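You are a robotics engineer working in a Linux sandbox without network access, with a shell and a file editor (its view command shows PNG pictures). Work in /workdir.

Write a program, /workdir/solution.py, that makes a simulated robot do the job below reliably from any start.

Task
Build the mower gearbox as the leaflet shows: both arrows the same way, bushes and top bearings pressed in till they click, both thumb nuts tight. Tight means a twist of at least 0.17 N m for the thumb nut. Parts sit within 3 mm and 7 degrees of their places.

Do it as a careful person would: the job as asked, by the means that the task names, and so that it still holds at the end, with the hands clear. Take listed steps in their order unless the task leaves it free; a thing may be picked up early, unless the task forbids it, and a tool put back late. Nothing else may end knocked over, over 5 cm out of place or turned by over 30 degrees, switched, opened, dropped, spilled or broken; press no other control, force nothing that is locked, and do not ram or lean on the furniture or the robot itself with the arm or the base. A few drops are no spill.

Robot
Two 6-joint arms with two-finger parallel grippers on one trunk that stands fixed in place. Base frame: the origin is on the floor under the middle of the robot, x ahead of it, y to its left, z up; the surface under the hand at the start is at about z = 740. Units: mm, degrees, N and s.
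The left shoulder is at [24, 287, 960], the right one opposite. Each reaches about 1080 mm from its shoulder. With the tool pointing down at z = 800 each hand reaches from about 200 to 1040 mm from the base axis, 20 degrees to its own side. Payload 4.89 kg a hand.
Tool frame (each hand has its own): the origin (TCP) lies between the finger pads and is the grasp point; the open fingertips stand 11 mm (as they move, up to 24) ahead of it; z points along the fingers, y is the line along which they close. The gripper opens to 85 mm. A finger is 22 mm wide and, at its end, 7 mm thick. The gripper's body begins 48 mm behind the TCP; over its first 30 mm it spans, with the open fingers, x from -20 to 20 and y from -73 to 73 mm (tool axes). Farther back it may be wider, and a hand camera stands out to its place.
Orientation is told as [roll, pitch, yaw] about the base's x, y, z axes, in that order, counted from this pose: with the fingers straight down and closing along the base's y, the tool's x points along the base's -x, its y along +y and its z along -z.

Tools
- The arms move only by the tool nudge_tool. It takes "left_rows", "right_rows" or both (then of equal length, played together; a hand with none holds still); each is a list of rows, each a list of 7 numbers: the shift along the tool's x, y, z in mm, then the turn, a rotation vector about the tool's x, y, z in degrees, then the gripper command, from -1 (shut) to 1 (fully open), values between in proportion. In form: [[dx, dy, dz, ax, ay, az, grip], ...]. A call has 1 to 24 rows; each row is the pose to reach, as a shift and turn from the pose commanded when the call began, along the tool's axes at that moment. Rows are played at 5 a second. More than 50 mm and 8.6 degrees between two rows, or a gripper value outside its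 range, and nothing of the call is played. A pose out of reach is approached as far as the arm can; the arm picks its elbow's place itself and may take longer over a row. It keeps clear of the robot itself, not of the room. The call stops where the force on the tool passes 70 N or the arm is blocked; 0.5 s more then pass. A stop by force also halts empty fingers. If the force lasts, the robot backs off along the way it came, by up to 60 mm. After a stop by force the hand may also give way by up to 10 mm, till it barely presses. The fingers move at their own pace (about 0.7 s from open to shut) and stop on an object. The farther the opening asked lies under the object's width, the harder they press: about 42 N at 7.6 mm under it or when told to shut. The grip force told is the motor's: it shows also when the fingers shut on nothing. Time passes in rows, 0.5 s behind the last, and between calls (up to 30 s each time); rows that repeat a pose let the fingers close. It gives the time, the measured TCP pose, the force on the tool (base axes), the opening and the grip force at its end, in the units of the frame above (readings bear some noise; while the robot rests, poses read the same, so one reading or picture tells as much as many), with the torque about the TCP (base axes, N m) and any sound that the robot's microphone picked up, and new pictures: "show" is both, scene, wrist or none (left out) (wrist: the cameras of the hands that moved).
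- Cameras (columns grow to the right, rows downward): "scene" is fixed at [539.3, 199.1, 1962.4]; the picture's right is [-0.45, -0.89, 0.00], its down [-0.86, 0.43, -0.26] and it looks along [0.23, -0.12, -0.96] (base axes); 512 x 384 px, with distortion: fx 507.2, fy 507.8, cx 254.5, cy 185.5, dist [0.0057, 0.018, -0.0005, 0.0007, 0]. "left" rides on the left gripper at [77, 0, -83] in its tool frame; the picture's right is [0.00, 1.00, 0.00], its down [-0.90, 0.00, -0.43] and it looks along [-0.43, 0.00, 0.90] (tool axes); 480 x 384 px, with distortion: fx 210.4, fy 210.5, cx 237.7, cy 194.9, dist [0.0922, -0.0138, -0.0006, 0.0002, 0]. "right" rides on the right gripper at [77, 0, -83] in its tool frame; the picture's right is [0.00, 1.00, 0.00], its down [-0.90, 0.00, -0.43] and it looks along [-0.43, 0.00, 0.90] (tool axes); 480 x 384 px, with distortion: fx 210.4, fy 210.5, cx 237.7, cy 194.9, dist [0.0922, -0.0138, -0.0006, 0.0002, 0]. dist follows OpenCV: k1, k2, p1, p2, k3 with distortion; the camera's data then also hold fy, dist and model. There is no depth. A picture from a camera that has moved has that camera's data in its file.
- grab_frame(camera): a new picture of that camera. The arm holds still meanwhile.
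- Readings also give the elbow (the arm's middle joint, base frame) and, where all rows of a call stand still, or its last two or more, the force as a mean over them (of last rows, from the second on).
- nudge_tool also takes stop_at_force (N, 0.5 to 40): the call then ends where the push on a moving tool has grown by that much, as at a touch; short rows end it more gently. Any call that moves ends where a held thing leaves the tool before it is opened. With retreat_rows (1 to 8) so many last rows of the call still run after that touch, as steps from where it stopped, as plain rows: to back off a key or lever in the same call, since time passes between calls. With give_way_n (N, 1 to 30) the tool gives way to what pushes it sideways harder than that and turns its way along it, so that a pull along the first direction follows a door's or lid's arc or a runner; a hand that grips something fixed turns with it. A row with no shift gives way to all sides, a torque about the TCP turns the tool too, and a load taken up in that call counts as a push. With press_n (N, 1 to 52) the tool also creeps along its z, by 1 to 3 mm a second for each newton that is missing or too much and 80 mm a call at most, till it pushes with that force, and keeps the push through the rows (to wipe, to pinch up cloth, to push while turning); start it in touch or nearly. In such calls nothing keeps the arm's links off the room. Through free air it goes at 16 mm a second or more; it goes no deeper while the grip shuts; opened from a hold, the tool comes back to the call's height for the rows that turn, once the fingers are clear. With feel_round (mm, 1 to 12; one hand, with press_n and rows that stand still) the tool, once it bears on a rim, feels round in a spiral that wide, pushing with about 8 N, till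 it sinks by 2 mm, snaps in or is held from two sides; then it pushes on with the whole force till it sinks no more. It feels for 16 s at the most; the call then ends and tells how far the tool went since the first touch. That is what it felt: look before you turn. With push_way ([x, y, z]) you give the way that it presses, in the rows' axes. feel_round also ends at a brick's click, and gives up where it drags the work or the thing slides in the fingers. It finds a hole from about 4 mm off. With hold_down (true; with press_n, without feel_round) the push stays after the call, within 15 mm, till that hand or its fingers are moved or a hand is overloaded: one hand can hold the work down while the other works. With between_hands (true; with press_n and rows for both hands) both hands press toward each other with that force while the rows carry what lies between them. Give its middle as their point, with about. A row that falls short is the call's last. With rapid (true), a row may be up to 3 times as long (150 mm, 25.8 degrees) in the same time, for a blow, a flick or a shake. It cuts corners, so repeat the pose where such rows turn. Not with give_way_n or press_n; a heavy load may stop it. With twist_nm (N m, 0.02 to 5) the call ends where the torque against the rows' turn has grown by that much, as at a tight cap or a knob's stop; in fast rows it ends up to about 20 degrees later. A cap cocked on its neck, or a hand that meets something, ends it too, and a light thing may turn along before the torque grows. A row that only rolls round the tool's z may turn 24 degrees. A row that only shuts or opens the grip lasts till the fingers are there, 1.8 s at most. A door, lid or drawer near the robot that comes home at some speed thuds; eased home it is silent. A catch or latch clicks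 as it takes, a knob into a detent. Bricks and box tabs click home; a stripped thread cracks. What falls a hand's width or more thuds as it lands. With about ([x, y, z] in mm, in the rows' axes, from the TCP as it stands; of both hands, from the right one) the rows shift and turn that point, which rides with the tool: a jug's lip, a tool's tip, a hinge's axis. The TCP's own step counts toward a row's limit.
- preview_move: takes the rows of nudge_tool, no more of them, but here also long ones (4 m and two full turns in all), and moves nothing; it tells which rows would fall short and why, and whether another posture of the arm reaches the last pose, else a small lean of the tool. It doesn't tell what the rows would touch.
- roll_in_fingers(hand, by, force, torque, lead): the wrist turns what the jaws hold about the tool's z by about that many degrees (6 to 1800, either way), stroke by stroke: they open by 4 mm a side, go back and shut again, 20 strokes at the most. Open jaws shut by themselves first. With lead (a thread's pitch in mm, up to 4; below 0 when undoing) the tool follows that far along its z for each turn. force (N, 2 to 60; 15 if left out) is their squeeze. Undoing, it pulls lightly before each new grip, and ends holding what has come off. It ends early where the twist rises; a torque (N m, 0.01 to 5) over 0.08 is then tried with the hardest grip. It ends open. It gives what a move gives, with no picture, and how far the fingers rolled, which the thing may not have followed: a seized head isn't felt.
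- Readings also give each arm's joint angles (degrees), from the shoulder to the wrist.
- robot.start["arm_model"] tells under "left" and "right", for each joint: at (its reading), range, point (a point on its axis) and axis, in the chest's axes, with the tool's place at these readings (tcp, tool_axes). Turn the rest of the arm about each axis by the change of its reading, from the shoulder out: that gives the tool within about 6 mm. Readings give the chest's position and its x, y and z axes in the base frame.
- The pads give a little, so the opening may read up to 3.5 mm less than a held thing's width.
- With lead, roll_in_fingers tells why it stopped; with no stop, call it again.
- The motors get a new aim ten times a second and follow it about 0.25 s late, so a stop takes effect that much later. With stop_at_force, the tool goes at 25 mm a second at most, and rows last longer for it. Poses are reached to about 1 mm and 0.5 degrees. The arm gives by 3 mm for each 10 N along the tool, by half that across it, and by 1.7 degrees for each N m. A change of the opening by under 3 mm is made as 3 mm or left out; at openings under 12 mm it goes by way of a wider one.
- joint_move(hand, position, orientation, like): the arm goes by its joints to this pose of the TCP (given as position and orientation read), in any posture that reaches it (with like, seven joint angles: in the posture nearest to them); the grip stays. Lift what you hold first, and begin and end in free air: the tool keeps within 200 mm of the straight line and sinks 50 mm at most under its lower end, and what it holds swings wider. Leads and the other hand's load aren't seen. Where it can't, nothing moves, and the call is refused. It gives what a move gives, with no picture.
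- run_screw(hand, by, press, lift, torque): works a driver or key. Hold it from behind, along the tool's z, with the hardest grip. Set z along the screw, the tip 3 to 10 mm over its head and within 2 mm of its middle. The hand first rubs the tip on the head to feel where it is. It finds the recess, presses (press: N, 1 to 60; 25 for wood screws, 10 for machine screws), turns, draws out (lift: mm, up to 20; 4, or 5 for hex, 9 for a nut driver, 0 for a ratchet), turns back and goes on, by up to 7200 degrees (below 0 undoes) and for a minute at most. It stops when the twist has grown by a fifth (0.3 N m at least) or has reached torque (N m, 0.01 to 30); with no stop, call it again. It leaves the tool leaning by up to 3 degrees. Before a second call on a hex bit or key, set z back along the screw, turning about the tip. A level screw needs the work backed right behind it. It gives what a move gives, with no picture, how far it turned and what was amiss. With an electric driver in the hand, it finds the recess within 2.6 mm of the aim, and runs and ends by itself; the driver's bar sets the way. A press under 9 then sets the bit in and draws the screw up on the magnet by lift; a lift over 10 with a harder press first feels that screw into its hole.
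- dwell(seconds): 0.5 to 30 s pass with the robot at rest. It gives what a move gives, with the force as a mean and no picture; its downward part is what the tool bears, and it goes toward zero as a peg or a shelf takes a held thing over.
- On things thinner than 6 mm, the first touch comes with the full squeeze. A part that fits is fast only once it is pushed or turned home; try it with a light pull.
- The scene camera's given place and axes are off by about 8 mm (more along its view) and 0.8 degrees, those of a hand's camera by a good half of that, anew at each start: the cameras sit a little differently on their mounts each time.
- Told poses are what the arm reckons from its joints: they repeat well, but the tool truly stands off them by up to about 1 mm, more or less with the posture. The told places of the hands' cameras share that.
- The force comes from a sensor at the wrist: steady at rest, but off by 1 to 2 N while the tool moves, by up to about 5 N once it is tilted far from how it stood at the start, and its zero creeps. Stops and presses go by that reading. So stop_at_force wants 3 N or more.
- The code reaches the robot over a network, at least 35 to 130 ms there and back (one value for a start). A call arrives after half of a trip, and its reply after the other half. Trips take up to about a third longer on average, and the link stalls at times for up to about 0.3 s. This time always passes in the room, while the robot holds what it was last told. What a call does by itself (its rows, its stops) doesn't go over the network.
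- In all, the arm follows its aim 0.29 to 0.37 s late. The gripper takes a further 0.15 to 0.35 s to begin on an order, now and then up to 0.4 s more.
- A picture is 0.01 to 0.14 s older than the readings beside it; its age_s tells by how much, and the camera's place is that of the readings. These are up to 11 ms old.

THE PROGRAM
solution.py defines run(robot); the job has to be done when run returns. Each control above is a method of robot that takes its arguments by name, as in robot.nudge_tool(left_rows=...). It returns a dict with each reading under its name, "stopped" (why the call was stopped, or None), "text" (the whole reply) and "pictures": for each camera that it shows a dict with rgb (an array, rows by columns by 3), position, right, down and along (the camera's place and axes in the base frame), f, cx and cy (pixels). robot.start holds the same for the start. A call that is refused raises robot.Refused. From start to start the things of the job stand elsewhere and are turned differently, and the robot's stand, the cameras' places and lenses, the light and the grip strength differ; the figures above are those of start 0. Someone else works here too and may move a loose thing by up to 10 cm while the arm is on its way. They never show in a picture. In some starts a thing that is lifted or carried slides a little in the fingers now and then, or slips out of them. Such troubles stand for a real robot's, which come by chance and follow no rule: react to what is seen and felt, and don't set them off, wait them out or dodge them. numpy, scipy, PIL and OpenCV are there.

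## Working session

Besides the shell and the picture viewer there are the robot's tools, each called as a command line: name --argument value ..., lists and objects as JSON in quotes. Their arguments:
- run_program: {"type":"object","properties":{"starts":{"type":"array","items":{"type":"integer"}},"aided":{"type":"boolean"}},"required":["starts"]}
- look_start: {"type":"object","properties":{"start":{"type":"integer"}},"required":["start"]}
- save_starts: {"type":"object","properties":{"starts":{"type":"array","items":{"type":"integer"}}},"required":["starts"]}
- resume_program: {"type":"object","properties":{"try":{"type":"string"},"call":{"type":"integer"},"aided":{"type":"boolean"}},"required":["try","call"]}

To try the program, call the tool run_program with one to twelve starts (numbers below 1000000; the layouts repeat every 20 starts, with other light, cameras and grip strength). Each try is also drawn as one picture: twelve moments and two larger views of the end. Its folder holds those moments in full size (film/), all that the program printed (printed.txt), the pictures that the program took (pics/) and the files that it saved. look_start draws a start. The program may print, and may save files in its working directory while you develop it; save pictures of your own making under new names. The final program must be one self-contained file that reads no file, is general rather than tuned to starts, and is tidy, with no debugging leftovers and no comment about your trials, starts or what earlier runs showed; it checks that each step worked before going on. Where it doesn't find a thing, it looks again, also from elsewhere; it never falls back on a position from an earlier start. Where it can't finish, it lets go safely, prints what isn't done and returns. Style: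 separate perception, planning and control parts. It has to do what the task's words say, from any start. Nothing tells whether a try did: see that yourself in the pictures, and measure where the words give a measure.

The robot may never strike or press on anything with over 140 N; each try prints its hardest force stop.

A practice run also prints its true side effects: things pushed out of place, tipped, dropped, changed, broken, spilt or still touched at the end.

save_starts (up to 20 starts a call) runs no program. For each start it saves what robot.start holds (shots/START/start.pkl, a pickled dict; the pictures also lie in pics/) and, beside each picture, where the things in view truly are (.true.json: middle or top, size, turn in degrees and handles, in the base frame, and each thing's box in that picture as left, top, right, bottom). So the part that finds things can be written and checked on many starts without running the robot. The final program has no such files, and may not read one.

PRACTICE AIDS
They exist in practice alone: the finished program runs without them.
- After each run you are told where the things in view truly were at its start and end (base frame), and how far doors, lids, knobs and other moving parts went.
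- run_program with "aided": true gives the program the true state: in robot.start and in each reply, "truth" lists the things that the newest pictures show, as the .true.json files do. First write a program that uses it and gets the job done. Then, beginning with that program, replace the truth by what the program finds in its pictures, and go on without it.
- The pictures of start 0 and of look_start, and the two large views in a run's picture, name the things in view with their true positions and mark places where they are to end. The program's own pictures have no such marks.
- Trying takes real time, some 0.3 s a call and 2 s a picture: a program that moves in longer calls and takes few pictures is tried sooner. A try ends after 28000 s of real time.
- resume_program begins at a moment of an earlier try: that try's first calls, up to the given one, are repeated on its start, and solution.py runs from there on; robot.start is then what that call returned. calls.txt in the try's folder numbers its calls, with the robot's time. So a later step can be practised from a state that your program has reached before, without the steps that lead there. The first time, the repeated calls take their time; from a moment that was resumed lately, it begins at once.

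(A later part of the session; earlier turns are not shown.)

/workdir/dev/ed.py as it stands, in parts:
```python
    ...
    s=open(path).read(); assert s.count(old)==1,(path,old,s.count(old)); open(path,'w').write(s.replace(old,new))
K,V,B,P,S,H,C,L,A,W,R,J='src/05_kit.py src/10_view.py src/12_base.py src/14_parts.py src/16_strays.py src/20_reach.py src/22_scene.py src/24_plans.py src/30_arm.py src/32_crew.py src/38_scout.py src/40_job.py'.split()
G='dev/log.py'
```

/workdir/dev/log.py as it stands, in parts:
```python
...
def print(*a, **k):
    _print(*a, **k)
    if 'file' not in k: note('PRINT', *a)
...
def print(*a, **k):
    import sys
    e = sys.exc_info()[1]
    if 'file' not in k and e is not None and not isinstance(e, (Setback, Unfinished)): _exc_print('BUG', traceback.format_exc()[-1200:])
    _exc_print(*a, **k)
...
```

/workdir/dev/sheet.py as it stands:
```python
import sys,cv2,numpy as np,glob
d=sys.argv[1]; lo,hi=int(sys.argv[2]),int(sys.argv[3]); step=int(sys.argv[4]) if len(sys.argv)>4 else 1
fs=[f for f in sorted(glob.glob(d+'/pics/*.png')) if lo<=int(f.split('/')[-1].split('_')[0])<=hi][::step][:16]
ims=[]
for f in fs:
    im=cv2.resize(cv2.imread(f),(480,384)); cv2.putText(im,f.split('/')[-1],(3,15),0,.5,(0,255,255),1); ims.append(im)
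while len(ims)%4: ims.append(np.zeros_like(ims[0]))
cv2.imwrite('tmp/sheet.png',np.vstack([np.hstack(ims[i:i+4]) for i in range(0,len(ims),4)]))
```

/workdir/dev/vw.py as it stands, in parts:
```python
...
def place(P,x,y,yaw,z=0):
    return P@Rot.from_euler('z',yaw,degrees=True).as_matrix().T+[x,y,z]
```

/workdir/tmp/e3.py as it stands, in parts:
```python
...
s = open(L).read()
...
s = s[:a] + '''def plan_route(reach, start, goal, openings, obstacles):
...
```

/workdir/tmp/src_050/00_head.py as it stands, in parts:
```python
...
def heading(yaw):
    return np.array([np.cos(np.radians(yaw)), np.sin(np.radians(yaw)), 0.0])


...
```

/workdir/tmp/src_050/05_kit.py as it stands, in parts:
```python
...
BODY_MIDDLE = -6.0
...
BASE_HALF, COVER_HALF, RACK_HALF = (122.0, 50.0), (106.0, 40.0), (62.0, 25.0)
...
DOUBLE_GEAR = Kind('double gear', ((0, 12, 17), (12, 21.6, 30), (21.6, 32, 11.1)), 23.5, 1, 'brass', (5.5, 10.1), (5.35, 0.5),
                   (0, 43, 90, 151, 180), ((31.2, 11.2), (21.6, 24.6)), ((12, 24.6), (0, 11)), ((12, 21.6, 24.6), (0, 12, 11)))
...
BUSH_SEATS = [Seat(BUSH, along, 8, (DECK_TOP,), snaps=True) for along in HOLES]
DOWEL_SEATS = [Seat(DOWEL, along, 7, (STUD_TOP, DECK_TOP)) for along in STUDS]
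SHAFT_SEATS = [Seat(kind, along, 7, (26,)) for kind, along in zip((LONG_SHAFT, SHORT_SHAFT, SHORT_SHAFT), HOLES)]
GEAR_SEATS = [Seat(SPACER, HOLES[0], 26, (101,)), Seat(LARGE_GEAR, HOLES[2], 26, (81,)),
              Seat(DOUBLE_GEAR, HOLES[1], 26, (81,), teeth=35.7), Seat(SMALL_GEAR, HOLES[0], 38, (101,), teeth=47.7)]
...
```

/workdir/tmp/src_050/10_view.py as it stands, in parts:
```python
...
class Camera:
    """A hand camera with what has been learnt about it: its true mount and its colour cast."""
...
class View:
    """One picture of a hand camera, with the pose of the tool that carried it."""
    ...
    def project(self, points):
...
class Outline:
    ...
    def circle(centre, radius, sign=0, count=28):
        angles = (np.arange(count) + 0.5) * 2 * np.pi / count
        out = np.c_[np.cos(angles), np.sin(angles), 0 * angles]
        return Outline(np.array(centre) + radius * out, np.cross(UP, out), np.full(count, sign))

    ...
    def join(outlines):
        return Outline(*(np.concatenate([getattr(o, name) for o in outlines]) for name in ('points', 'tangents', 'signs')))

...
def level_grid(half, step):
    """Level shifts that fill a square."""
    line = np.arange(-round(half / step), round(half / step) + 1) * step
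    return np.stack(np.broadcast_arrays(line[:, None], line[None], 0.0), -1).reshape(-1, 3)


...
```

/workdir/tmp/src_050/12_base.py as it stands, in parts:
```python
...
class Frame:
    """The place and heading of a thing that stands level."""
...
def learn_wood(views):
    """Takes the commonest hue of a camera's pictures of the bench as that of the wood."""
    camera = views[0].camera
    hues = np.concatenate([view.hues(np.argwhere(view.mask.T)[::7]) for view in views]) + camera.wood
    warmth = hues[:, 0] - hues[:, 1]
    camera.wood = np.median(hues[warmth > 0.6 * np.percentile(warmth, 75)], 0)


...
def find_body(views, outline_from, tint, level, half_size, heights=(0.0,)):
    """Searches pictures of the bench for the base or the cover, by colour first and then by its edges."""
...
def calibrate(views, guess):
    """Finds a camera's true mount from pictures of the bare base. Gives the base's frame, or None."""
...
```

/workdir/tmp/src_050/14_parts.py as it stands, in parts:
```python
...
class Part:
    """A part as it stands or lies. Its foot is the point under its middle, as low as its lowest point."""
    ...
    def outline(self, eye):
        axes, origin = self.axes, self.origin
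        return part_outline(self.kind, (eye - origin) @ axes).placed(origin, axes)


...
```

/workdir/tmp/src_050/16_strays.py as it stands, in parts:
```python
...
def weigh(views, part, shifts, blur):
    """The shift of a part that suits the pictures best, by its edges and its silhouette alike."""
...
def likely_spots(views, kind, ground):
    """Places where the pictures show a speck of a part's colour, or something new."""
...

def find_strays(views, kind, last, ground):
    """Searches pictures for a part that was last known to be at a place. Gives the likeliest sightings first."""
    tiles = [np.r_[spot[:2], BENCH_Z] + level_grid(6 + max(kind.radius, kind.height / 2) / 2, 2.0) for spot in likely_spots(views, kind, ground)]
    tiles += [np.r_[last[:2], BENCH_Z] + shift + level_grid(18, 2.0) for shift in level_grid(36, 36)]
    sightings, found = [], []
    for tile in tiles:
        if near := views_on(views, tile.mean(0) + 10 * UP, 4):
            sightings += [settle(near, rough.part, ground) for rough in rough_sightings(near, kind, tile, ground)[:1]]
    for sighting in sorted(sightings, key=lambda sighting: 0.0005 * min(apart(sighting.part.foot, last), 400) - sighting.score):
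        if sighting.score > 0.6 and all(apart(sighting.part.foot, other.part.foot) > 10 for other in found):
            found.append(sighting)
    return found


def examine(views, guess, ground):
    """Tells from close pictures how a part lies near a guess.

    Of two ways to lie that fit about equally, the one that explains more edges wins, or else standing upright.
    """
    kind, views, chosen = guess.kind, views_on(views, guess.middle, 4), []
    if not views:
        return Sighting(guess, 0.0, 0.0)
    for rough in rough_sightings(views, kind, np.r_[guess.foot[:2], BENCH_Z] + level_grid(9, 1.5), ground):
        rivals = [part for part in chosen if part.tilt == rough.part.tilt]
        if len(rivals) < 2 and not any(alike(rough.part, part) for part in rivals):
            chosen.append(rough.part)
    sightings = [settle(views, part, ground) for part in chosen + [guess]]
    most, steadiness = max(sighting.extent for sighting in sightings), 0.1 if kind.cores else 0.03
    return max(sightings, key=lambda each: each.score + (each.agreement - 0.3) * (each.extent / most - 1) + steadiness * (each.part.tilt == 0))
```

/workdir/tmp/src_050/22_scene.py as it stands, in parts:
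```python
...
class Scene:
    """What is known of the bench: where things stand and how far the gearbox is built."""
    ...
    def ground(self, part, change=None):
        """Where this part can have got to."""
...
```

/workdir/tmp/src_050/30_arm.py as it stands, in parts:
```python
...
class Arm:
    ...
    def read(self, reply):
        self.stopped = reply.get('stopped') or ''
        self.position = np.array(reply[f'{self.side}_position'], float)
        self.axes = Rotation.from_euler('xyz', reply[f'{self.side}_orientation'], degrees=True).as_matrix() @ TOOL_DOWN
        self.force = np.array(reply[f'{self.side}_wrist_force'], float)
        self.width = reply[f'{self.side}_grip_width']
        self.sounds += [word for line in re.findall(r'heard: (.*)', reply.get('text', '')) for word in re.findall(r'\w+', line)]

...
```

```bash
cd /workdir; cat src/22_scene.py; sed -n 1,130p src/10_view.py
```

```text
# ----------------------------------------------------------------------------------------------
# Planning: what stands on the bench, and how things are held
# ----------------------------------------------------------------------------------------------

def line(start, goal, step, turn=8.0):
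    """Evenly spaced poses from just after start up to goal."""
    shift, swing, lean = goal.position - start.position, goal.yaw - start.yaw, goal.tilt - start.tilt
    count = int(np.ceil(max(np.linalg.norm(shift) / step, np.hypot(swing, lean) / turn, 1e-6)))
    return [Pose(start.position + shift * t, start.yaw + swing * t, start.tilt + lean * t) for t in np.arange(1, count + 1) / count]


def prism(half, corner, top, bottom=0.0):
    """Points on the top and the walls of an upright block with rounded corners."""
    half = np.array(half, float)
    grid = np.stack(np.meshgrid(*(np.linspace(-h, h, int(h / 3) + 2) for h in half), indexing='ij'), -1)
    core = np.clip(grid, corner - half, half - corner)
    grid = core + (grid - core) * corner / np.maximum(np.linalg.norm(grid - core, axis=-1, keepdims=True), corner)
    rim = np.concatenate([grid[0], grid[-1], grid[1:-1, 0], grid[1:-1, -1]])
    layers = [np.insert(grid.reshape(-1, 2), 2, top, 1)] + [np.insert(rim, 2, z, 1) for z in np.arange(top - 7, bottom, -7)]
    return np.concatenate(layers)


def column(radius, top, bottom=0.0):
    return prism((radius, radius), radius, top, bottom)


def part_points(part):
    kind = part.kind
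    if part.tilt % 180 == 0 or kind in RINGS:
        points = np.concatenate([column(radius, top, bottom) for bottom, top, radius in kind.tiers])
    else:
        points = np.arange(0, kind.height + 1, 4)[:, None, None] * UP + column(kind.radius, 0)
    return points.reshape(-1, 3) @ part.axes.T + part.origin


BODY = BODY_MIDDLE * heading(0)
STUD_POINTS = np.concatenate([column(4, STUD_TOP) + along * heading(0) for along in STUDS])
BASE_POINTS = np.r_[prism(BASE_HALF, 12, FLANGE_TOP) + BODY, prism(COVER_HALF, 25, DECK_TOP, FLANGE_TOP) + BODY, STUD_POINTS]
COVER_POINTS = np.r_[prism(COVER_HALF, 25, COVER_SHOULDER), prism((106, 21), 14, COVER_TOP, COVER_SHOULDER)] + BODY
RACK_POINTS = prism(RACK_HALF, 1, RACK_TOP)


@dataclass
class Scene:
    """What is known of the bench: where things stand and how far the gearbox is built."""
    base: Frame = None
    cover: Frame = None           # as long as it is loose
    rack: Frame = None
    leaflet: tuple = None
    bench_ends: tuple = (-np.inf, np.inf)
    loose: list = field(default_factory=list)
    filled: list = field(default_factory=list)
    covered: bool = False
    doubted: list = field(default_factory=list)    # BASE, COVER and parts, where they have to be found again
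    felt: list = field(default_factory=list)       # places where the hand has met something unseen
    suspected: list = field(default_factory=list)  # the places where a part that is searched for may be
    disproved: list = field(default_factory=list)  # parts that the fingers did not find as they had been seen

    def gearbox_outline(self, eye):
        return gearbox_outline(eye, self.filled, self.covered)

    def in_seat(self, seat):
        return Part(seat.kind, self.base.point(seat.along, 0, seat.height))

    def parts(self, *left_out):
        return [part for part in self.loose if part not in left_out] + [self.in_seat(seat) for seat in self.filled]

    def astray(self, part):
        """Whether a loose part has fallen over, or is on the gearbox, where it may be cocked or in the way."""
        return bool(part.tilt) or beside(part.foot, self.base, BASE_HALF) < part.kind.radius - 3

    def dropped_at(self, seat):
        """The loose part that may have dropped into this seat, if there is one."""
        seated = self.in_seat(seat).foot
        return next((part for part in self.loose if part.kind is seat.kind and not part.tilt and apart(part.foot, seated) < 10), None)

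    def pin_through(self, part):
        """The foot of a loose part that sits on a stud or a shaft, set right on its axis; else None."""
        pins = STUDS + tuple(seat.along for seat in self.filled if seat.kind in SHAFTS)
        feet = [np.r_[self.base.point(along)[:2], part.foot[2]] for along in pins]
        return next((foot for foot in feet if apart(foot, part.foot) < 4), None)

    def leaflet_points(self):
        if not self.leaflet:
            return np.zeros((0, 3))
        right, left = self.leaflet
        along = (left - right) / apart(left, right)
        edge = right + np.arange(-50, apart(left, right) + 50, 10)[:, None] * along
        return np.concatenate([edge + z * (UP + 0.42 * np.cross(along, UP)) for z in np.arange(0, 270, 12)])

    def obstacles(self, *left_out):
        """Points on everything that the hand must not hit."""
        points = [self.leaflet_points()] + [part_points(part) for part in self.parts(*left_out) + self.suspected]
        points += [column(2, place[2] - BENCH_Z) + np.r_[place[:2], BENCH_Z] for place in self.felt]
        if self.rack:
            points.append(self.rack.world(RACK_POINTS))
        if self.base and BASE not in left_out:
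            points.append(self.base.world(np.r_[BASE_POINTS, COVER_POINTS + DECK_TOP * UP] if self.covered else BASE_POINTS))
        if self.cover and COVER not in left_out:
            points.append(self.cover.world(COVER_POINTS))
        return np.concatenate(points)

    def ground(self, part, change=None):
        """Where this part can have got to."""
        broad = [seat for seat in self.filled if seat.kind not in SHAFTS]
        points = replace(self, loose=[], suspected=[], leaflet=None, felt=[], filled=broad).obstacles()
        seats = [seat for seat in SEATS if seat.kind is part.kind and seat not in self.filled]
        perches = [Part(part.kind, self.base.point(seat.along, 0, seat.height + rise)) for seat in seats for rise in range(0, 13, 2)]
        if self.rack and part.kind in SHAFTS:
            perches += [Part(part.kind, self.rack.point(x, 0, RACK_FLOOR)) for x in RACK_HOLES]
        return Ground(self.base, self.bench_ends, points, self.leaflet_points(), perches, self.parts(part), self.disproved, change)

    def move_rack(self, rack):
        for part in self.loose:
            if part.kind in SHAFTS and not part.tilt and min(apart(part.foot, self.rack.point(x)) for x in RACK_HOLES) < 8:
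                part.foot = rack.world(self.rack.local(part.foot))
        self.rack = rack

    def missing(self, kinds=RINGS):
        """One entry for each part that is neither built in nor known to be on the bench."""
        return [kind for kind in kinds for _ in range(kind.count - sum(thing.kind is kind for thing in self.loose + self.filled))]

    def news(self, places):
        """Those of the places seen where no part is known to stand."""
        bodies = [(frame, half) for frame, half in ((self.base, BASE_HALF), (self.cover, COVER_HALF)) if frame]
        return [place for place in places if all(beside(place[0].part.foot, *body) > 3 for body in bodies)
                and all(apart(place[0].part.foot, part.foot) > 10 for part in self.loose)]

    def add_missing(self, places):
        self.loose += [sighting.part for sighting in identify(self.news(places), self.missing())]

    def note_moved(self, places):
        """Takes in parts that a picture shows in a new place and no longer in their old one."""
        unseen = [part for part in self.loose if all(apart(place[0].part.foot, part.foot) > 10 for place in places)]
        for best, *_ in self.news(places):
            near = [part for part in unseen if part.kind is best.part.kind and not part.tilt and apart(part.foot, best.part.foot) < 115]
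            if near and best.agreement > 0.6:
                part = min(near, key=lambda part: apart(part.foot, best.part.foot))
                unseen.remove(part)
                part.foot = best.part.foot

    def disprove(self, part):
        self.doubted.append(part)
        self.disproved.append(replace(part))

    def misses(self, part):
        """How often the fingers have failed to take a part about where it is."""
        return sum(other.kind is part.kind and apart(other.foot, part.foot) < 20 for other in self.disproved)

    def lose(self, kind, place, yaw=0.0):
        """Notes that a thing has left the hand or its seat there, so that it is looked for."""
        place = np.r_[place[:2], BENCH_Z]
        if kind is COVER:
            self.cover = Frame(place - BODY_MIDDLE * heading(yaw), yaw)
            self.doubted.append(COVER)
        else:
            self.loose.append(Part(kind, place))
            self.doubted.append(self.loose[-1])


@dataclass(frozen=True)
class Hold:
    """How a thing sits in the hand."""
    kind: Shape
    width: float
    middle: np.ndarray    # the thing's middle in the tool's frame
    tilt: float           # the tool's tilt where the thing is taken or set down
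    lean: float = 0.0     # the thing's own tilt there
    slack: float = 4.5    # how much narrower it may turn out to be
    play: float = 8.0     # the gap between it and each open finger

    @property
    def opening(self):
        return min(self.width + 2 * self.play, FULL_OPENING)

    @property
    def tips(self):
        """How high the fingertips' lowest corner is over the thing's foot."""
        cos, sin, _ = heading(self.tilt)
        x, _, z = self.middle
        return self.kind.depth(self.lean) + x * sin - PAD_HALF * abs(sin) - (fingertip_lead(self.width) - z) * cos

    @property
    def hover(self):
        """The rise that brings the fingertips well over the thing."""
        return self.kind.top(self.lean) - self.tips + 13

    @property
    def box(self):
        half = np.array([COVER_HALF[0] if self.kind is COVER else self.kind.radius, self.kind.radius, self.kind.height / 2])
        return np.array([np.c_[-half, half]])

    def pose(self, foot, yaw):
        turned = Pose(foot + self.kind.depth(self.lean) * UP, yaw, self.tilt)
        return turned.moved(-turned.axes @ self.middle)

    def turned(self, angle):
        return replace(self, tilt=self.tilt - angle, lean=self.lean - angle)

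    def slid(self, along):
        """The hold that lies so much farther towards the thing's top."""
        return replace(self, middle=self.middle - along * attitude(0.0, self.lean)[:, 2] @ Pose(UP, 0.0, self.tilt).axes)


def upright_hold(kind, tilt, height=None):
    """The hold on a standing thing. A leaning finger is set so that its lowest corner ends at the height."""
    aside = np.clip(tilt / 4, -5, 5)
    tips = (height or kind.grip_height) + (PAD_HALF - abs(aside)) * abs(heading(tilt)[1])
    middle = np.array([aside, 0, fingertip_lead(2 * kind.tiers[-1][2])]) + Pose(UP, 0.0, tilt).axes[2] * (kind.height / 2 - tips)
    return Hold(kind, 2 * kind.tiers[-1][2], middle, tilt)


@lru_cache(maxsize=None)
def turning_hold(kind, tilt, lean, turn):
    """The hold across a fallen part's widest tier that grips most of it, even if the part lies a little off.

    The fingertips stay clear of the floor; a part that is only laid on its side may then drop by a few mm.
    Gives None if there is no such hold.
    """
    bottom, top, radius = max(kind.tiers, key=lambda tier: tier[2])
    lead = fingertip_lead(2 * radius)
    middles = level_grid(30, 0.5)[:, [0, 2, 1]] + (lead - 10) * UP
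    holds = Hold(kind, 2 * radius, middles.T, tilt, lean)
    before, after = holds.tips, holds.turned(turn).tips
    clear = (before > 0.7) & (after > (-0.5 if lean == turn else -6))
    middles, before, after = middles[clear], before[clear], after[clear]
    to_tool, gripped = Pose(UP, 0.0, tilt).axes, []
    line = (np.linspace(bottom + 0.5, top - 0.5, 40) - kind.height / 2)[:, None] * attitude(0.0, lean)[:, 2]
    for off in (-1.2, 1.2):
        x, _, z = (middles + ((line + off * heading(0)) @ to_tool)[:, None]).T
        gripped.append((top - bottom - 1) * ((np.abs(x) < PAD_HALF) & (z < lead) & (z > lead - PAD_LENGTH)).mean(1))
    gripped = np.min(gripped, 0)
    scores = np.minimum(gripped, 12) + 0.2 * (np.minimum(before, 4) + np.minimum(after, 3))
    scores -= 0.03 * np.linalg.norm(middles - (lead - 8) * UP, axis=1)
    scores[gripped < 3.5] = -np.inf
    return replace(holds, middle=middles[scores.argmax()]) if np.isfinite(scores).any() else None


def gap_to_boxes(points, boxes):
    out = np.maximum(np.maximum(boxes[:, :, 0] - points[:, None], points[:, None] - boxes[:, :, 1]), 0)
    return np.sqrt((out * out).sum(2).min(initial=1e6))


def room(reach, poses, opening, obstacles, hold=None, least=-1.0, floor=BENCH_Z):
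    """How near the wrist, the hand and its load come to the obstacles and the floor. The count ends once that is under least."""
    hand, gap = np.array([box for each in np.atleast_1d(opening) for box in hand_boxes(each)]), 40.0
    for pose in poses:
        solids = [(hand, pose.position, pose.axes)]
        if hold:
            solids.append((hold.box, pose.position + pose.axes @ hold.middle, attitude(pose.yaw, pose.tilt - hold.tilt + hold.lean)))
        for boxes, place, axes in solids:
            lowest = place[2] + (boxes * axes[2][:, None]).min(2).sum(1).min()
            near = obstacles[obstacles[:, 2] > lowest - gap]
            near = near[np.abs(near[:, :2] - place[:2]).max(1) < 200]
            gap = min(gap, lowest - floor, gap_to_boxes((near - place) @ axes, boxes))
        joints = reach.wrist(pose)
        joints = np.r_[joints, (joints[1:] + joints[:-1]) / 2]
        near = obstacles[obstacles[:, 2] > joints[:, 2].min() - WRIST_RADIUS - gap]
        nearest = np.linalg.norm(near[:, None] - joints, axis=2).min(initial=joints[:, 2].min() - BENCH_Z)
        gap = min(gap, nearest - WRIST_RADIUS)
        if gap < least:
            break
    return gap


def room_to_descend(reach, hold, foot, yaw, obstacles):
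    """The room for the open hand on its way straight down to a thing; below 0 if the arm does not reach it so."""
    pose = hold.pose(foot, yaw)
    if not (reach.holds(pose) and reach.holds(pose.raised(max(hold.hover, 34)))):
        return -1.0
    higher = obstacles[obstacles[:, 2] > foot[2] + hold.tips - 0.8]
    return room(reach, [pose.raised(rise) for rise in (0, 12, 25, 40, 60)], hold.opening, higher, least=3, floor=0)


# ----------------------------------------------------------------------------------------------
# Perception: pictures and outlines
# ----------------------------------------------------------------------------------------------

def fingertip_lead(opening):
    """How far the fingertips stand ahead of the TCP."""
    return float(np.interp(opening, [0, 12, 21, 32, 42.5, 53, 64, 75, 85], [24.1, 24.4, 24.3, 23.7, 22.5, 20.7, 18.1, 14.9, 11.0]))


def hand_boxes(opening):
    """The hand as boxes (x, y and z spans in the tool frame); the last three lie behind the camera."""
    tip, gap = fingertip_lead(opening), opening / 2
    finger = [((-11, 11), (gap, gap + 7.5), (tip - 7, tip)),
              ((-11, 11), (gap, gap + 13.5), (tip - 38, tip - 7)),
              ((-19, 19), (gap, gap + 32), (tip - 56, tip - 38)),
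              ((-20, 20), (14, max(gap + 32, 66)), (-90, tip - 56))]
    mirrored = [(x, (-y[1], -y[0]), z) for x, y, z in finger]
    return finger + mirrored + [((-20, 20), (-26, 26), (-100, -48)), ((60, 98), (-14, 14), (-118, -76)),
                                ((-58, -28), (-20, 20), (-118, -78)), ((-40, 40), (-40, 40), (-200, -98))]


class Camera:
    """A hand camera with what has been learnt about it: its true mount and its colour cast."""

    def __init__(self):
        self.error = np.zeros(6)
        self.wood = np.zeros(2)
        self.told_mounts = []

    def told_mount(self):
        places, axes = zip(*self.told_mounts)
        return np.mean(places, 0), Rotation.from_matrix(np.array(axes)).mean().as_matrix()


class View:
    """One picture of a hand camera, with the pose of the tool that carried it."""

    def __init__(self, picture, camera, tool_place, tool_axes, opening):
        self.camera, self.opening = camera, opening
        self.rgb = np.asarray(picture['rgb'])
        self.told_place = np.array(picture['position'], float)
        self.told_axes = Rotation.from_matrix(np.array([picture['right'], picture['down'], picture['along']]).T).as_matrix()
        self.focus = np.array([picture['f'], picture.get('fy', picture['f'])])
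        self.centre = np.array([picture['cx'], picture['cy']])
        self.lens = np.array(picture.get('dist', np.zeros(5)), float)
        camera.told_mounts.append((tool_axes.T @ (self.told_place - tool_place), tool_axes.T @ self.told_axes))
        place, axes = camera.told_mount()
        self.tool_axes = self.told_axes @ axes.T
        self.tool_place = self.told_place - self.tool_axes @ place
        self.mount(camera.error)

    def mount(self, error):
        """Sets the camera off its told pose by a shift and a turn in its own axes."""
        self.eye = self.told_place + self.told_axes @ error[:3]
        self.axes = self.told_axes @ Rotation.from_rotvec(error[3:], degrees=True).as_matrix()

    def project(self, points):
        local = (points - self.eye) @ self.axes
        depth = np.maximum(local[..., 2], 1.0)
        x, y = np.clip(local[..., 0] / depth, -1.6, 1.6), np.clip(local[..., 1] / depth, -1.6, 1.6)
        k1, k2, p1, p2, k3 = self.lens
        r = x * x + y * y
        gain = 1 + r * (k1 + r * (k2 + r * k3)) + 2 * (p1 * y + p2 * x)
        return np.stack([x * gain + p2 * r, y * gain + p1 * r], -1) * self.focus + self.centre

    def on_level(self, pixels, z):
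        """Where the rays through these pixels meet the level z."""
        matrix = np.array([[self.focus[0], 0, self.centre[0]], [0, self.focus[1], self.centre[1]], [0, 0, 1]])
        flat = cv2.undistortPoints(np.asarray(pixels, float).reshape(-1, 1, 2), matrix, self.lens)[:, 0]
        rays = np.c_[flat, np.ones(len(flat))] @ self.axes.T
        return self.eye + rays * ((z - self.eye[2]) / np.minimum(rays[:, 2], -1e-3))[:, None]

    @staticmethod
    def sample(image, pixels, method=cv2.INTER_LINEAR):
        flat = pixels.reshape(-1, 2).astype(np.float32)
        width = min(len(flat) + 1, 4096)
        grid = np.concatenate([flat, np.zeros((width - len(flat) % width, 2), np.float32)]).reshape(-1, width, 2)
        values = cv2.remap(image, grid, None, method).reshape(-1, *image.shape[2:])
        return values[:len(flat)].reshape(*pixels.shape[:-1], *image.shape[2:])

    def tones(self):
        """The picture on a scale where equal steps are about equally visible."""
        return np.log(self.rgb.astype(np.float32) + 25)

    @cached_property
    def smooth(self):
        return cv2.GaussianBlur(self.rgb, (0, 0), 0.7)

    def hues(self, pixels):
        """How much redder and how much bluer than the bench's wood the picture is at these pixels."""
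        logs = np.log(self.sample(self.smooth, pixels).astype(np.float32) + 6)
        return logs[..., ::2] - logs[..., 1:2] - self.camera.wood

    @cached_property
    def mask(self):
        """255 where the picture shows neither the hand nor its own border."""
        mask = np.zeros(self.rgb.shape[:2], np.uint8)
        mask[5:-3, 3:-3] = 255
        for box in hand_boxes(self.opening)[:-3]:
            corners = np.array(list(itertools.product(*box))) @ self.tool_axes.T + self.tool_place
            cv2.fillConvexPoly(mask, cv2.convexHull(np.round(self.project(corners)).astype(np.int32)), 0)
        return cv2.erode(mask, np.ones((3, 3), np.uint8))

    def clear(self, pixels):
        return self.sample(self.mask, pixels) > 230

    def sees(self, points):
        return self.clear(self.project(points))


@lru_cache(maxsize=46)
def picture_edges(view, blur):
    """A picture's edge field, in thousandths to save memory."""
    return (1000 * edge_field(view.tones(), blur) * (view.mask > 0)[..., None]).astype(np.int16)


def edge_field(tones, blur):
    """Per pixel, the way towards the brighter side and the doubled angle across any edge of colour."""
    smooth = cv2.GaussianBlur(tones, (0, 0), blur)
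    gx, gy = (cv2.Scharr(smooth, -1, *order) / 32 for order in ((1, 0), (0, 1)))
    faint = (0.03 / np.hypot(blur, 0.7)) ** 2
    xx, xy, yy = (gx * gx).mean(2), (gx * gy).mean(2), (gy * gy).mean(2)
    gx, gy = gx.mean(2), gy.mean(2)
    size, energy = np.sqrt(gx * gx + gy * gy + faint), xx + yy + faint
    return np.dstack([gx / size, gy / size, (xx - yy) / energy, 2 * xy / energy]).astype(np.float32)


@dataclass
class Outline:
    """Points on a thing's edges with their tangents.
```

```bash
cd /workdir; grep -n "def calibrate" -A32 src/12_base.py; grep -n "def plan_overviews" -A28 src/24_plans.py; grep -n "def plan_shift" -A32 src/24_plans.py; grep -n "class Part" -A50 src/14_parts.py src/05_kit.py | cut -d- -f3- | head -80; ls runs/050_start114/pics | grep png | head -45 | tr '\n' ' '
```

```text
201:def calibrate(views, guess):
202-    """Finds a camera's true mount from pictures of the bare base. Gives the base's frame, or None."""
203-    camera = views[0].camera
204-    frames = [locate_body([view], base_outline, guess, 25.0, 4.0, (-12.0, -6.0, 0.0, 6.0, 12.0)) for view in views]
205-    good = [(view, frame) for view, (frame, fit) in zip(views, frames) if fit.share > 0.45 and fit.count > 60]
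206-    if len(good) < 4:
207-        return None
208-    values = np.r_[camera.error, guess.place[:2], guess.yaw]
209-    for reach in (2.0, 1.5, 1.25):
210-        traced = []
211-        for view, frame in good:
212-            outline = base_outline(frame.local(view.eye))
213-            pixels, normals, found = trace(view, outline.placed(frame.place, frame.axes), reach)
214-            traced.append((view, outline.points[found], pixels[found], normals[found]))
215-
216-        def misses(option):
217-            place, axes = np.r_[option[6:8], BENCH_Z], attitude(option[8])
218-            off = []
219-            for view, points, pixels, normals in traced:
220-                view.mount(option[:6])
221-                off.append(((view.project(points @ axes.T + place) - pixels) * normals).sum(1))
222-            return off
223-
224-        values = least_squares(lambda option: np.concatenate(misses(option)), values, loss='cauchy', f_scale=0.3 * reach, x_scale='jac').x
225-        errors = [np.median(np.abs(off)) for off in misses(values)]
226-        base = Frame(np.r_[values[6:8], BENCH_Z], values[8])
227-        good = [(view, base) for view, _ in good]
228-    agreed = np.median(errors) < 0.6
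229-    if agreed:
230-        camera.error = values[:6]
231-    for view in views:
232-        view.mount(camera.error)
233-    return base if agreed else None
58:def plan_overviews(arms, target, obstacles, close=False):
59-    """Arms and poses for pictures round a point, the best one first and the others from other sides."""
60-    distances, slants = ((150, 175, 200), (25, 34)) if close else ((220, 260), (18, 30))
61-    options = []
62-    for arm, turn, tilt in itertools.product(arms, np.arange(-160, 161, 20), (0, -15, -30, -44)):
63-        yaw = arm.reach.azimuth(target) + turn
64-        look = plan_look(arm.reach, target, yaw, tilt, distances, FULL_OPENING, obstacles, slants=slants, free_sight=close)
65-        if look and look[1].position[2] > BENCH_Z + 55:
66-            eye = look[1].position + look[1].axes @ EYE_IN_TOOL
67-            distance = np.linalg.norm(eye - target)
68-            options.append((0.3 * abs(tilt) + 0.2 * distance + 25 * arm.parked, arm, look[1], (eye - target) / distance))
69-    chosen = []
70-    while options and len(chosen) < 3:
71-        def cost(option):
72-            return option[0] - 120 * min([0.65] + [np.linalg.norm(option[3] - other[3]) for other in chosen])
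73-
74-        chosen.append(options.pop(int(np.argmin([cost(option) for option in options]))))
75-    return [(arm, pose) for _, arm, pose, _ in sorted(chosen, key=lambda option: (option[1].parked, option[1].reach.unwound(option[2]).yaw))]
76-
77-
78-@dataclass
79-class Grasp:
80-    """A way to take a thing: with which arm, how, and from where to look at it first."""
81-    cost: float
82-    arm: object
83-    hold: Hold
84-    yaw: float
85-    look: Pose = None
86-    along: float = BODY_MIDDLE    # where the base or the cover is taken
162:def plan_shift(arms, part, obstacles):
163-    """A grasp with which a part, however it lies, can be carried to a better place."""
164-    kind = part.kind
165-    if part.tilt:
166-        return plan_turn(arms, part, obstacles)
167-    heights = (3.5,) * (kind in RINGS and not kind.cores) + (kind.grip_height, kind.grip_height + 2.5)
168-    return plan_grasp(arms, part, [upright_hold(kind, tilt, height) for tilt in TILTS for height in heights], obstacles)
169-
170-
171-def ways_out(part, obstacles):
172-    """The level shifts along which a part is free to go, each with a cost that is low where it ends in the open and in good reach."""
173-    points = part_points(part)
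174-    walls, things = cKDTree(obstacles[obstacles[:, 2] > part.foot[2] + 1]), cKDTree(obstacles[:, :2])
175-    for way, length in itertools.product(np.arange(0, 360, 15), (25, 45, 70)):
176-        shift = length * heading(way)
177-        gaps = [walls.query(points + share * shift)[0].min() for share in np.linspace(0, 1, length // 4)]
178-        if min(gaps) > min(gaps[0], 4) - 1:
179-            x, y, _ = part.foot + shift
180-            open_by = min(things.query((points + shift)[:, :2])[0].min(), 25)
181-            on_top = things.query((x, y))[0] < 5
182-            yield 0.3 * abs(x - 800) + 0.3 * max(abs(y) - 450, 0) + 30 * on_top - 2 * open_by, way, shift
183-
184-
185-def plan_stroke(arms, part, obstacles):
186-    """A stroke of the shut fingers, behind a part or else on it, that draws it out into the open.
187-
188-    Gives the arm, the pose where the stroke begins and its shift, or None.
189-    """
190-    own, top = part_points(part), part.kind.top(part.tilt)
191-    holds = [(0, 2.5, np.arange(8, 80, 3)), (10, top - 5, np.arange(8, 80, 3)), (40, top - 2, [0])]
192-    options = [(cost + hold[0] + 0.5 * abs(tilt), way + turn, tilt, shift, *hold[1:]) for cost, way, shift in ways_out(part, obstacles)
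193-               for turn in (0, 90, 180, 270) for tilt in (0, -20, -35, -48) for hold in holds]
194-    for (_, yaw, tilt, shift, height, backs), arm in itertools.product(sorted(options, key=lambda option: option[0]), arms):
src/14_parts.py:86:class Part:
    """A part as it stands or lies. Its foot is the point under its middle, as low as its lowest point."""
    kind: Kind
    foot: np.ndarray
    yaw: float = 0.0
    tilt: float = 0.0

    @property
    def axes(self):
        return attitude(self.yaw, self.tilt)

    @property
    def middle(self):
        return self.foot + self.kind.depth(self.tilt) * UP

    @property
    def origin(self):
        return self.middle - self.kind.height / 2 * self.axes[:, 2]

    def settle_as(self, seen):
        """Takes over a pose that was seen. A nut's ends look alike, so it is taken to point as it did."""
        reverse = self.kind is NUT and seen.axes[:, 2] @ self.axes[:, 2] < -0.5
        self.foot, self.yaw, self.tilt = seen.foot, seen.yaw + 180 * reverse, 180 - seen.tilt if reverse else seen.tilt

    def outline(self, eye):
        axes, origin = self.axes, self.origin
        return part_outline(self.kind, (eye - origin) @ axes).placed(origin, axes)


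@dataclass
class Sighting:
    """How well a part explains the pictures."""
    part: Part
    agreement: float      # the share of its outline that lies on edges
    score: float
    extent: float = 0.0   # how many points of its outline are in sight


def looks_like(views, points, metal):
    """A score for the points being of this metal. Glints wash colours out, so the warmest picture counts."""
    warmest = min((np.median(view.hues(view.project(points)), 0) for view in views), key=lambda hue: hue[1])
    return max(10 - 130 * np.linalg.norm(HUES[metal] - warmest, axis=1).min(), -16)


def level_faces(kind):
    """Circles on those upper faces of a part that are wide enough to show its colour: height, radius."""
    top = [(kind.height, np.mean(kind.face))] * (kind is not DOWEL)
    return top + [(z, 20) for _, z, radius in kind.tiers if radius >= 25]


def views_on(views, point, count):
000_left.png 000_right.png 000_scene.png 004_right.png 006_right.png 008_right.png 011_right.png 013_right.png 016_right.png 018_right.png 020_right.png 023_right.png 025_right.png 027_right.png 030_right.png 034_left.png 037_left.png 039_left.png 041_left.png 044_left.png 046_left.png 048_left.png 051_left.png 053_left.png 055_left.png 058_left.png 060_left.png 063_left.png 065_left.png 068_left.png 070_left.png 072_left.png 075_left.png 077_left.png 079_left.png 082_left.png 085_left.png 089_right.png 092_right.png 094_right.png 096_right.png 099_right.png 101_right.png 103_right.png 106_right.png 
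```

```bash
cd /workdir; cat > dev/roll.py <<'E'
import glob,json,time,pickle,os
exec(''.join(open(f).read() for f in sorted(glob.glob('/workdir/src/*.py'))))
np.set_printoptions(suppress=True, precision=2, linewidth=200, legacy='1.25')
D='runs/050_start114/pics/'
cams={'left':Camera(),'right':Camera()}
M=Rotation.from_matrix(np.array([[0,1,0],[-0.9,0,-0.43],[-0.43,0,0.9]]).T).as_matrix()
def load(f):
    j=json.load(open(f)); j['rgb']=cv2.imread(f[:-5]+'.png')[...,::-1].copy()
    A=Rotation.from_matrix(np.array([j['right'],j['down'],j['along']]).T).as_matrix()@M.T
    return View(j,cams[f.split('_')[-1][:-5]],np.array(j['position'])-A@[77,0,-83],A,85)
def views(lo,hi): return [load(f) for f in sorted(glob.glob(D+'*.json')) if lo<=int(f.split('/')[-1][:3])<=hi and 'scene' not in f]
learn_wood(views(4,30)); learn_wood(views(34,60))
b=Frame(np.array([870.,33,740])-BODY_MIDDLE*heading(89),89.)
if os.path.exists('tmp/cal114.pkl'):
    cams['left'].error,cams['right'].error=pickle.load(open('tmp/cal114.pkl','rb'))
else:
    b=find_body(views(4,60), base_outline, greyness, 12, BASE_HALF, (-12.0, -6.0, 0.0, 6.0, 12.0)); print(b)
    print(calibrate(views(63,85),b),calibrate(views(89,112),b))
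    pickle.dump((cams['left'].error,cams['right'].error),open('tmp/cal114.pkl','wb'))
sc=Scene(); sc.filled=BUSH_SEATS+DOWEL_SEATS+SHAFT_SEATS+GEAR_SEATS[:2]
sc.base=find_body(views(522,528), sc.gearbox_outline, greyness, 12, BASE_HALF); sc.rack=Frame(np.array([904.,246,740]),-113.); sc.leaflet=None
part=Part(DOUBLE_GEAR,sc.base.place.copy()); g=sc.ground(part)
def show(s): return f'{s.part.foot.round(1)} yaw {s.part.yaw:.0f} tilt {s.part.tilt:.0f} agree {s.agreement:.2f} score {s.score:.2f}'
if __name__=='__main__':
    print(sc.base)
    for lo,hi,cl in ((533,581,(584,588)),(590,594,None),(597,641,(644,649))):
        t=time.time(); f=find_strays(views(lo,hi),DOUBLE_GEAR,part.foot,g); print(lo,hi,round(time.time()-t)); [print('   ',show(s)) for s in f[:4]]
        pickle.dump([(s.part.foot,s.part.yaw,s.part.tilt) for s in f],open(f'tmp/g114_{lo}.pkl','wb'))
        if cl and f: t=time.time(); print(' examined',show(examine(views(*cl),f[0].part,g)),round(time.time()-t))
E
python3 dev/roll.py; ls runs/050_start114/pics | grep png | sed -n 45,50p
```

```text
Frame(place=array([873.82,  37.65, 741.66]), yaw=89.08293669055942)
Frame(place=array([869.35,  37.69, 740.  ]), yaw=88.6823945452615) Frame(place=array([870.  ,  39.73, 740.  ]), yaw=88.80100637871068)
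Frame(place=array([768.78,  15.39, 740.17]), yaw=88.52485321880252)
533 581 29
590 594 18
597 641 31
    [1039.5 -731.2  740. ] yaw 188 tilt 90 agree 0.36 score 0.70
 examined [1051.8 -721.2  742. ] yaw 90 tilt 92 agree 0.27 score 0.14 1
106_right.png
108_right.png
110_right.png
114_right.png
128_right.png
142_right.png
```

```bash
cd /workdir; cat > dev/roll2.py <<'E'
__name__='x'
exec(open('dev/roll.py').read())
import inspect
src=open('src/16_strays.py').read()
exec(src[src.index('def find_strays'):src.index('def examine')].replace('> 0.6','> 0.2'))
for lo,hi in ((533,581),(597,641),(584,588),(644,646)):
    v=views(lo,hi)
    print(lo,hi,'spots',[s.round()[:2] for s in likely_spots(v,DOUBLE_GEAR,g)][:6])
    f=find_strays(v,DOUBLE_GEAR,part.foot,g); [print('   ',show(s)) for s in f[:4]]
    if len(v)<4 and f: print('  ex',show(examine(v,f[0].part,g)))
E
python3 dev/roll2.py; python3 dev/sheet.py runs/050_start114 584 594
```

```text
533 581 spots [array([935., 146.]), array([ 737., -262.]), array([743., 173.]), array([1097., -733.]), array([ 998., -301.]), array([1061.,  284.])]
    [936.  141.2 740. ] yaw 248 tilt 149 agree 0.23 score 0.60
    [1091.2 -728.8  740. ] yaw -3 tilt 93 agree 0.22 score 0.49
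    [ 745.8 -256.5  740. ] yaw 337 tilt 46 agree 0.22 score 0.37
    [749.8 177.8 740. ] yaw 250 tilt 150 agree 0.18 score 0.22
597 641 spots [array([860., 161.]), array([740., 173.]), array([ 737., -262.]), array([ 977., -274.]), array([1046., -739.]), array([683., 170.])]
    [1039.5 -731.2  740. ] yaw 188 tilt 90 agree 0.36 score 0.70
    [855.5 160.  740. ] yaw 97 tilt 154 agree 0.17 score 0.41
    [ 730.5 -259.2  740. ] yaw 207 tilt 46 agree 0.25 score 0.44
    [741.2 178.8 740. ] yaw 94 tilt 45 agree 0.21 score 0.33
584 588 spots [array([911., 146.]), array([932., 242.]), array([914., 191.]), array([884., 263.]), array([884., 230.]), array([857., 179.])]
    [912.2 146.  740. ] yaw 227 tilt 149 agree 0.21 score 0.53
  ex [917.  147.5 740. ] yaw 0 tilt 0 agree 0.22 score 0.48
644 646 spots [array([851., 164.]), array([1064.,  278.]), array([911., 290.]), array([1094.,  473.]), array([929., 536.]), array([ 986., -139.])]
    [849.2 168.  740.1] yaw 208 tilt 152 agree 0.21 score 0.53
    [750.3 -16.4 774.8] yaw 137 tilt 89 agree 0.36 score 0.23
    [ 928.  -202.5  740. ] yaw 203 tilt 45 agree 0.32 score 0.26
  ex [852.8 175.8 741.5] yaw 54 tilt 93 agree 0.32 score 0.65
```

View /workdir/tmp/sheet.png

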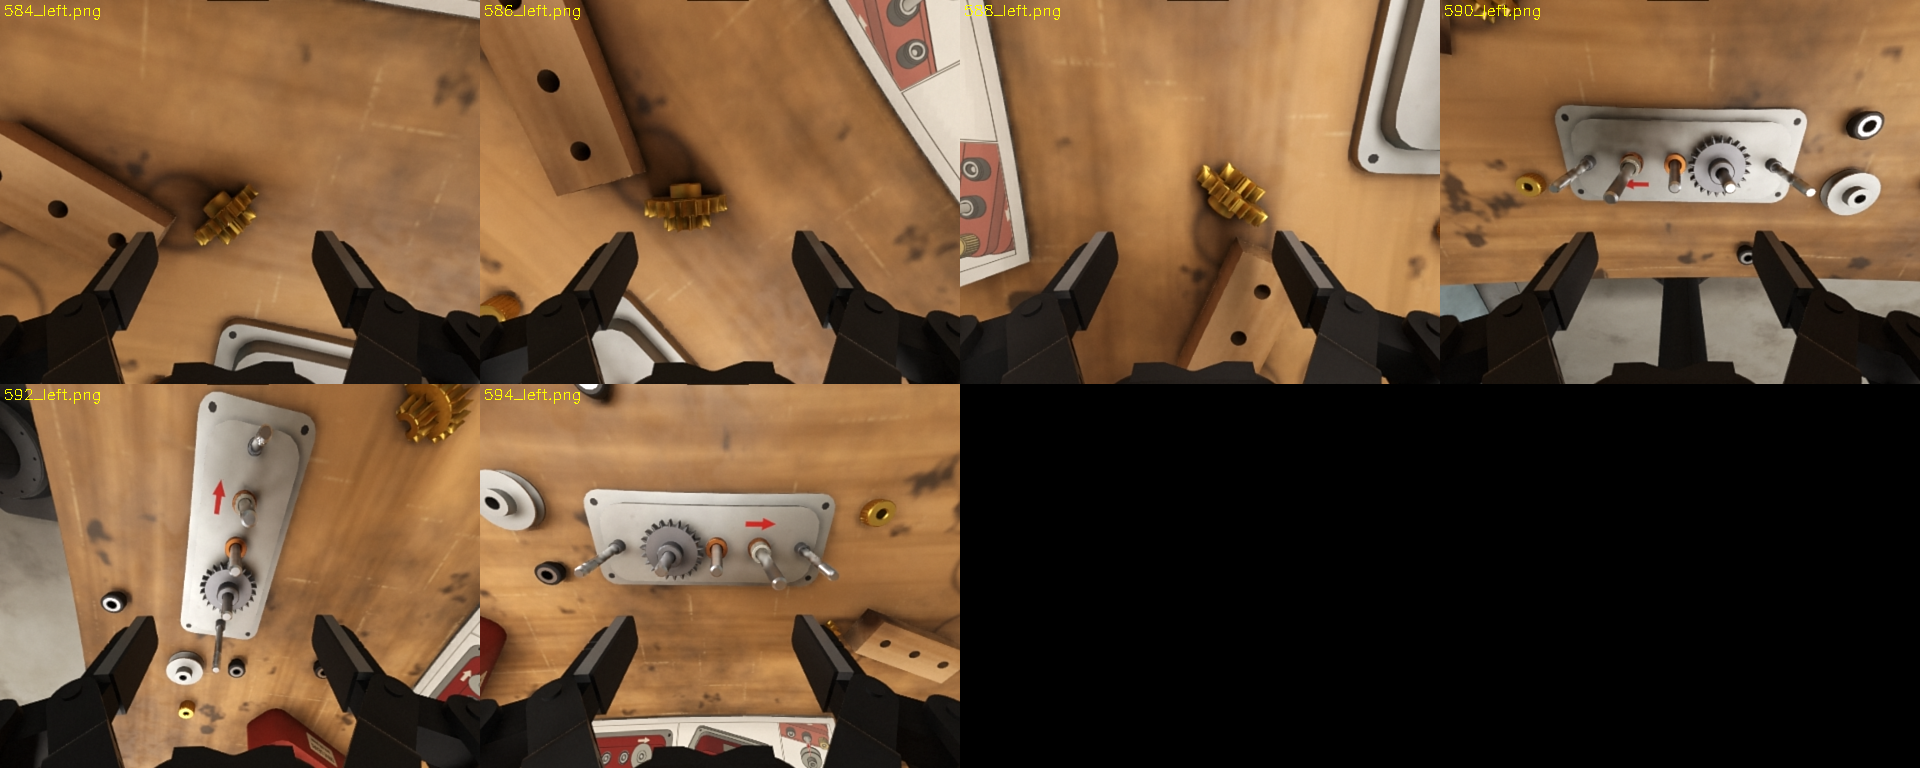

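```bash
cd /workdir; cat > dev/roll3.py <<'E'
__name__='x'
exec(open('dev/roll.py').read())
ims=[]
for lo,hi,c in ((584,588,(912,146)),(644,646,(850,165))):
    v=views(lo,hi); best=[]
    for z in range(700,760,5):
        r=max((weigh(v,Part(DOUBLE_GEAR,np.r_[c,z].astype(float),yaw,90),level_grid(20,2.),1.5) for yaw in range(0,360,10)),key=lambda s:s.score)
        print(z,show(r)); best.append(r)
    r=max(best,key=lambda s:s.score)
    for w in v:
        im=cv2.resize(w.rgb[...,::-1],None,fx=4,fy=4,interpolation=cv2.INTER_CUBIC)
        for p in w.project(r.part.outline(w.eye).points): cv2.circle(im,tuple(int(x) for x in (p+.5)*4),1,(255,0,0),-1)
        u,vv=(w.project(r.part.middle)*4).astype(int); im=cv2.copyMakeBorder(im,250,250,250,250,0); ims.append(im[vv:vv+500,u:u+500])
ims.append(np.zeros_like(ims[0]))
cv2.imwrite('tmp/c114.png',np.vstack([np.hstack(ims[:3]),np.hstack(ims[3:6])]))
E
python3 dev/roll3.py; sed -n 1,85p src/05_kit.py
```

```text
700 [910. 146. 700.] yaw 230 tilt 90 agree 0.30 score 0.74
705 [910. 146. 705.] yaw 230 tilt 90 agree 0.36 score 0.76
710 [910. 146. 710.] yaw 230 tilt 90 agree 0.33 score 0.89
715 [912. 146. 715.] yaw 230 tilt 90 agree 0.35 score 0.91
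720 [912. 146. 720.] yaw 230 tilt 90 agree 0.26 score 0.86
725 [914. 144. 725.] yaw 50 tilt 90 agree 0.20 score 0.88
730 [914. 144. 730.] yaw 240 tilt 90 agree 0.23 score 0.86
735 [914. 144. 735.] yaw 50 tilt 90 agree 0.21 score 0.83
740 [912. 144. 740.] yaw 240 tilt 90 agree 0.20 score 0.74
745 [916. 144. 745.] yaw 240 tilt 90 agree 0.14 score 0.68
750 [922. 148. 750.] yaw 190 tilt 90 agree 0.23 score 0.68
755 [924. 146. 755.] yaw 190 tilt 90 agree 0.20 score 0.62
700 [846. 159. 700.] yaw 240 tilt 90 agree 0.38 score 0.91
705 [848. 161. 705.] yaw 60 tilt 90 agree 0.37 score 0.97
710 [848. 163. 710.] yaw 230 tilt 90 agree 0.37 score 1.02
715 [850. 163. 715.] yaw 230 tilt 90 agree 0.36 score 1.06
720 [848. 165. 720.] yaw 230 tilt 90 agree 0.25 score 1.03
725 [850. 167. 725.] yaw 60 tilt 90 agree 0.26 score 0.94
730 [850. 171. 730.] yaw 60 tilt 90 agree 0.26 score 0.84
735 [852. 171. 735.] yaw 60 tilt 90 agree 0.24 score 0.74
740 [852. 175. 740.] yaw 60 tilt 90 agree 0.28 score 0.72
745 [850. 179. 745.] yaw 40 tilt 90 agree 0.27 score 0.67
750 [852. 159. 750.] yaw 230 tilt 90 agree 0.19 score 0.60
755 [852. 157. 755.] yaw 230 tilt 90 agree 0.26 score 0.63
# ----------------------------------------------------------------------------------------------
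# The kit. The base's and the cover's own frames lie under their middle hole, x along the arrow.
# ----------------------------------------------------------------------------------------------

BENCH_Z, BENCH_FRONT = 740.0, 595.0
HOLES = (43.125, 0.0, -43.125)
STUDS = (86.25, -98.25)
BODY_MIDDLE = -6.0
FLANGE_TOP, DECK_TOP, STUD_TOP = 7.0, 18.0, 87.0
COVER_SHOULDER, COVER_TOP = 44.0, 56.0
BASE_HALF, COVER_HALF, RACK_HALF = (122.0, 50.0), (106.0, 40.0), (62.0, 25.0)
RACK_FLOOR, RACK_TOP, RACK_HOLES = 6.0, 28.0, (40.0, 0.0, -40.0)


@dataclass(frozen=True, eq=False)
class Shape:
    """A thing that the fingers can take. Heights count from its foot as it stands upright."""
    name: str
    tiers: tuple          # its cross-section, from below: bottom, top, radius
    grip_height: float    # where the fingertips end when they hold it by its top tier

    @property
    def height(self):
        return self.tiers[-1][1]

    @property
    def radius(self):
        return max(radius for _, _, radius in self.tiers)

    def depth(self, tilt):
        """How far its middle lies over its lowest point when it is so tilted."""
        cos, sin, _ = heading(tilt)
        return max(radius * abs(sin) + (self.height / 2 - z) * cos for bottom, top, radius in self.tiers for z in (bottom, top))

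    def top(self, tilt):
        return self.depth(tilt) + self.depth(tilt + 180)


@dataclass(frozen=True, eq=False)
class Kind(Shape):
    """A kind of round part."""
    count: int
    metal: str
    face: tuple           # the inner and outer radius of its top face
    bore: tuple           # the bore's radius, and how far under the top it begins
    rests: tuple          # the tilts at which it can lie still
    rims: tuple           # circular edges seen from above: height, radius
    lower_rims: tuple = ()
    cores: tuple = ()     # what is solid of its toothed or grooved tiers: bottom, top, radius

    @property
    def walls(self):
        """The tiers that are smooth cylinders."""
        return tuple(tier for tier in self.tiers if not any(tier[0] <= core[0] < tier[1] for core in self.cores))

    @property
    def alike_both_ways(self):
        return len(self.tiers) == 1


BASE = Shape('base', ((0, FLANGE_TOP, 50), (FLANGE_TOP, DECK_TOP, 40)), FLANGE_TOP + 2.5)
COVER = Shape('cover', ((0, COVER_SHOULDER, 40), (COVER_SHOULDER, COVER_TOP, 21)), COVER_SHOULDER + 2)
BUSH = Kind('bush', ((0, 10, 7.5), (10, 18, 11)), 10.5, 3, 'bronze', (6.7, 10.6), (5.4, 1.2), (0, 70, 90, 180),
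            ((17.5, 11), (10, 11), (0.5, 7.5)))
DOWEL = Kind('dowel', ((0, 22, 6),), 13, 2, 'steel', (3.9, 5.4), (3.9, 0), (0, 90), ((21.1, 5.9), (0.7, 5.9)))
SPACER = Kind('spacer', ((0, 12, 9),), 4, 1, 'steel', (5.0, 9.0), (5.2, 0.5), (0, 90), ((12, 8.95), (0.8, 8.95)))
LARGE_GEAR = Kind('large gear', ((0, 9.7, 30), (9.7, 23, 11.1)), 13, 1, 'steel', (5.8, 10.2), (5.3, 0.5), (0, 90, 145, 180),
                  ((22.2, 11.2), (9.7, 24.5)), ((0, 24.5),), ((0, 9.7, 24.5),))
DOUBLE_GEAR = Kind('double gear', ((0, 12, 17), (12, 21.6, 30), (21.6, 32, 11.1)), 23.5, 1, 'brass', (5.5, 10.1), (5.35, 0.5),
                   (0, 43, 90, 151, 180), ((31.2, 11.2), (21.6, 24.6)), ((12, 24.6), (0, 11)), ((12, 21.6, 24.6), (0, 12, 11)))
SMALL_GEAR = Kind('small gear', ((0, 10, 17), (10, 20, 11.1)), 11.5, 1, 'steel', (5.5, 10.5), (5.4, 0.4), (0, 90, 120, 180),
                  ((19.3, 11.1),), ((0, 11),), ((0, 10, 11),))
NUT = Kind('thumb nut', ((0, 14, 11.9),), 4, 2, 'brass', (5.3, 11.1), (4.4, 1.0), (0, 90), ((13.2, 11.9), (0.7, 11.9)))
BEARING = Kind('top bearing', ((0, 8, 9), (8, 16, 12.4)), 8.5, 3, 'steel', (5.6, 9.1), (5.5, 0), (0, 66, 90, 180),
               ((16, 9.3), (14.5, 12.5), (8, 12.5), (0.5, 9)))
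PULLEY = Kind('pulley', ((0, 14, 25), (14, 23, 11)), 15.5, 1, 'steel', (5.2, 11.0), (5.2, 0), (0, 90, 147, 180),
              ((23, 11), (14, 11), (14, 25), (2, 25)), (), ((12.5, 14, 25), (0, 2, 25), (2, 12.5, 19)))
SHORT_SHAFT = Kind('short shaft', ((0, 74, 5),), 56, 2, 'steel', (3.3, 4.9), (), (0, 58, 68, 90), ((74, 3.9), (1.1, 5)))
LONG_SHAFT = Kind('long shaft', ((0, 94, 5),), 76, 1, 'steel', (3.3, 4.9), (), (0, 58, 72, 90), ((94, 3.9), (1.1, 5)))
SHAFTS = (LONG_SHAFT, SHORT_SHAFT)
RINGS = (BUSH, DOWEL, SPACER, LARGE_GEAR, DOUBLE_GEAR, SMALL_GEAR, NUT, BEARING, PULLEY)


@dataclass(frozen=True, eq=False)
class Seat:
```

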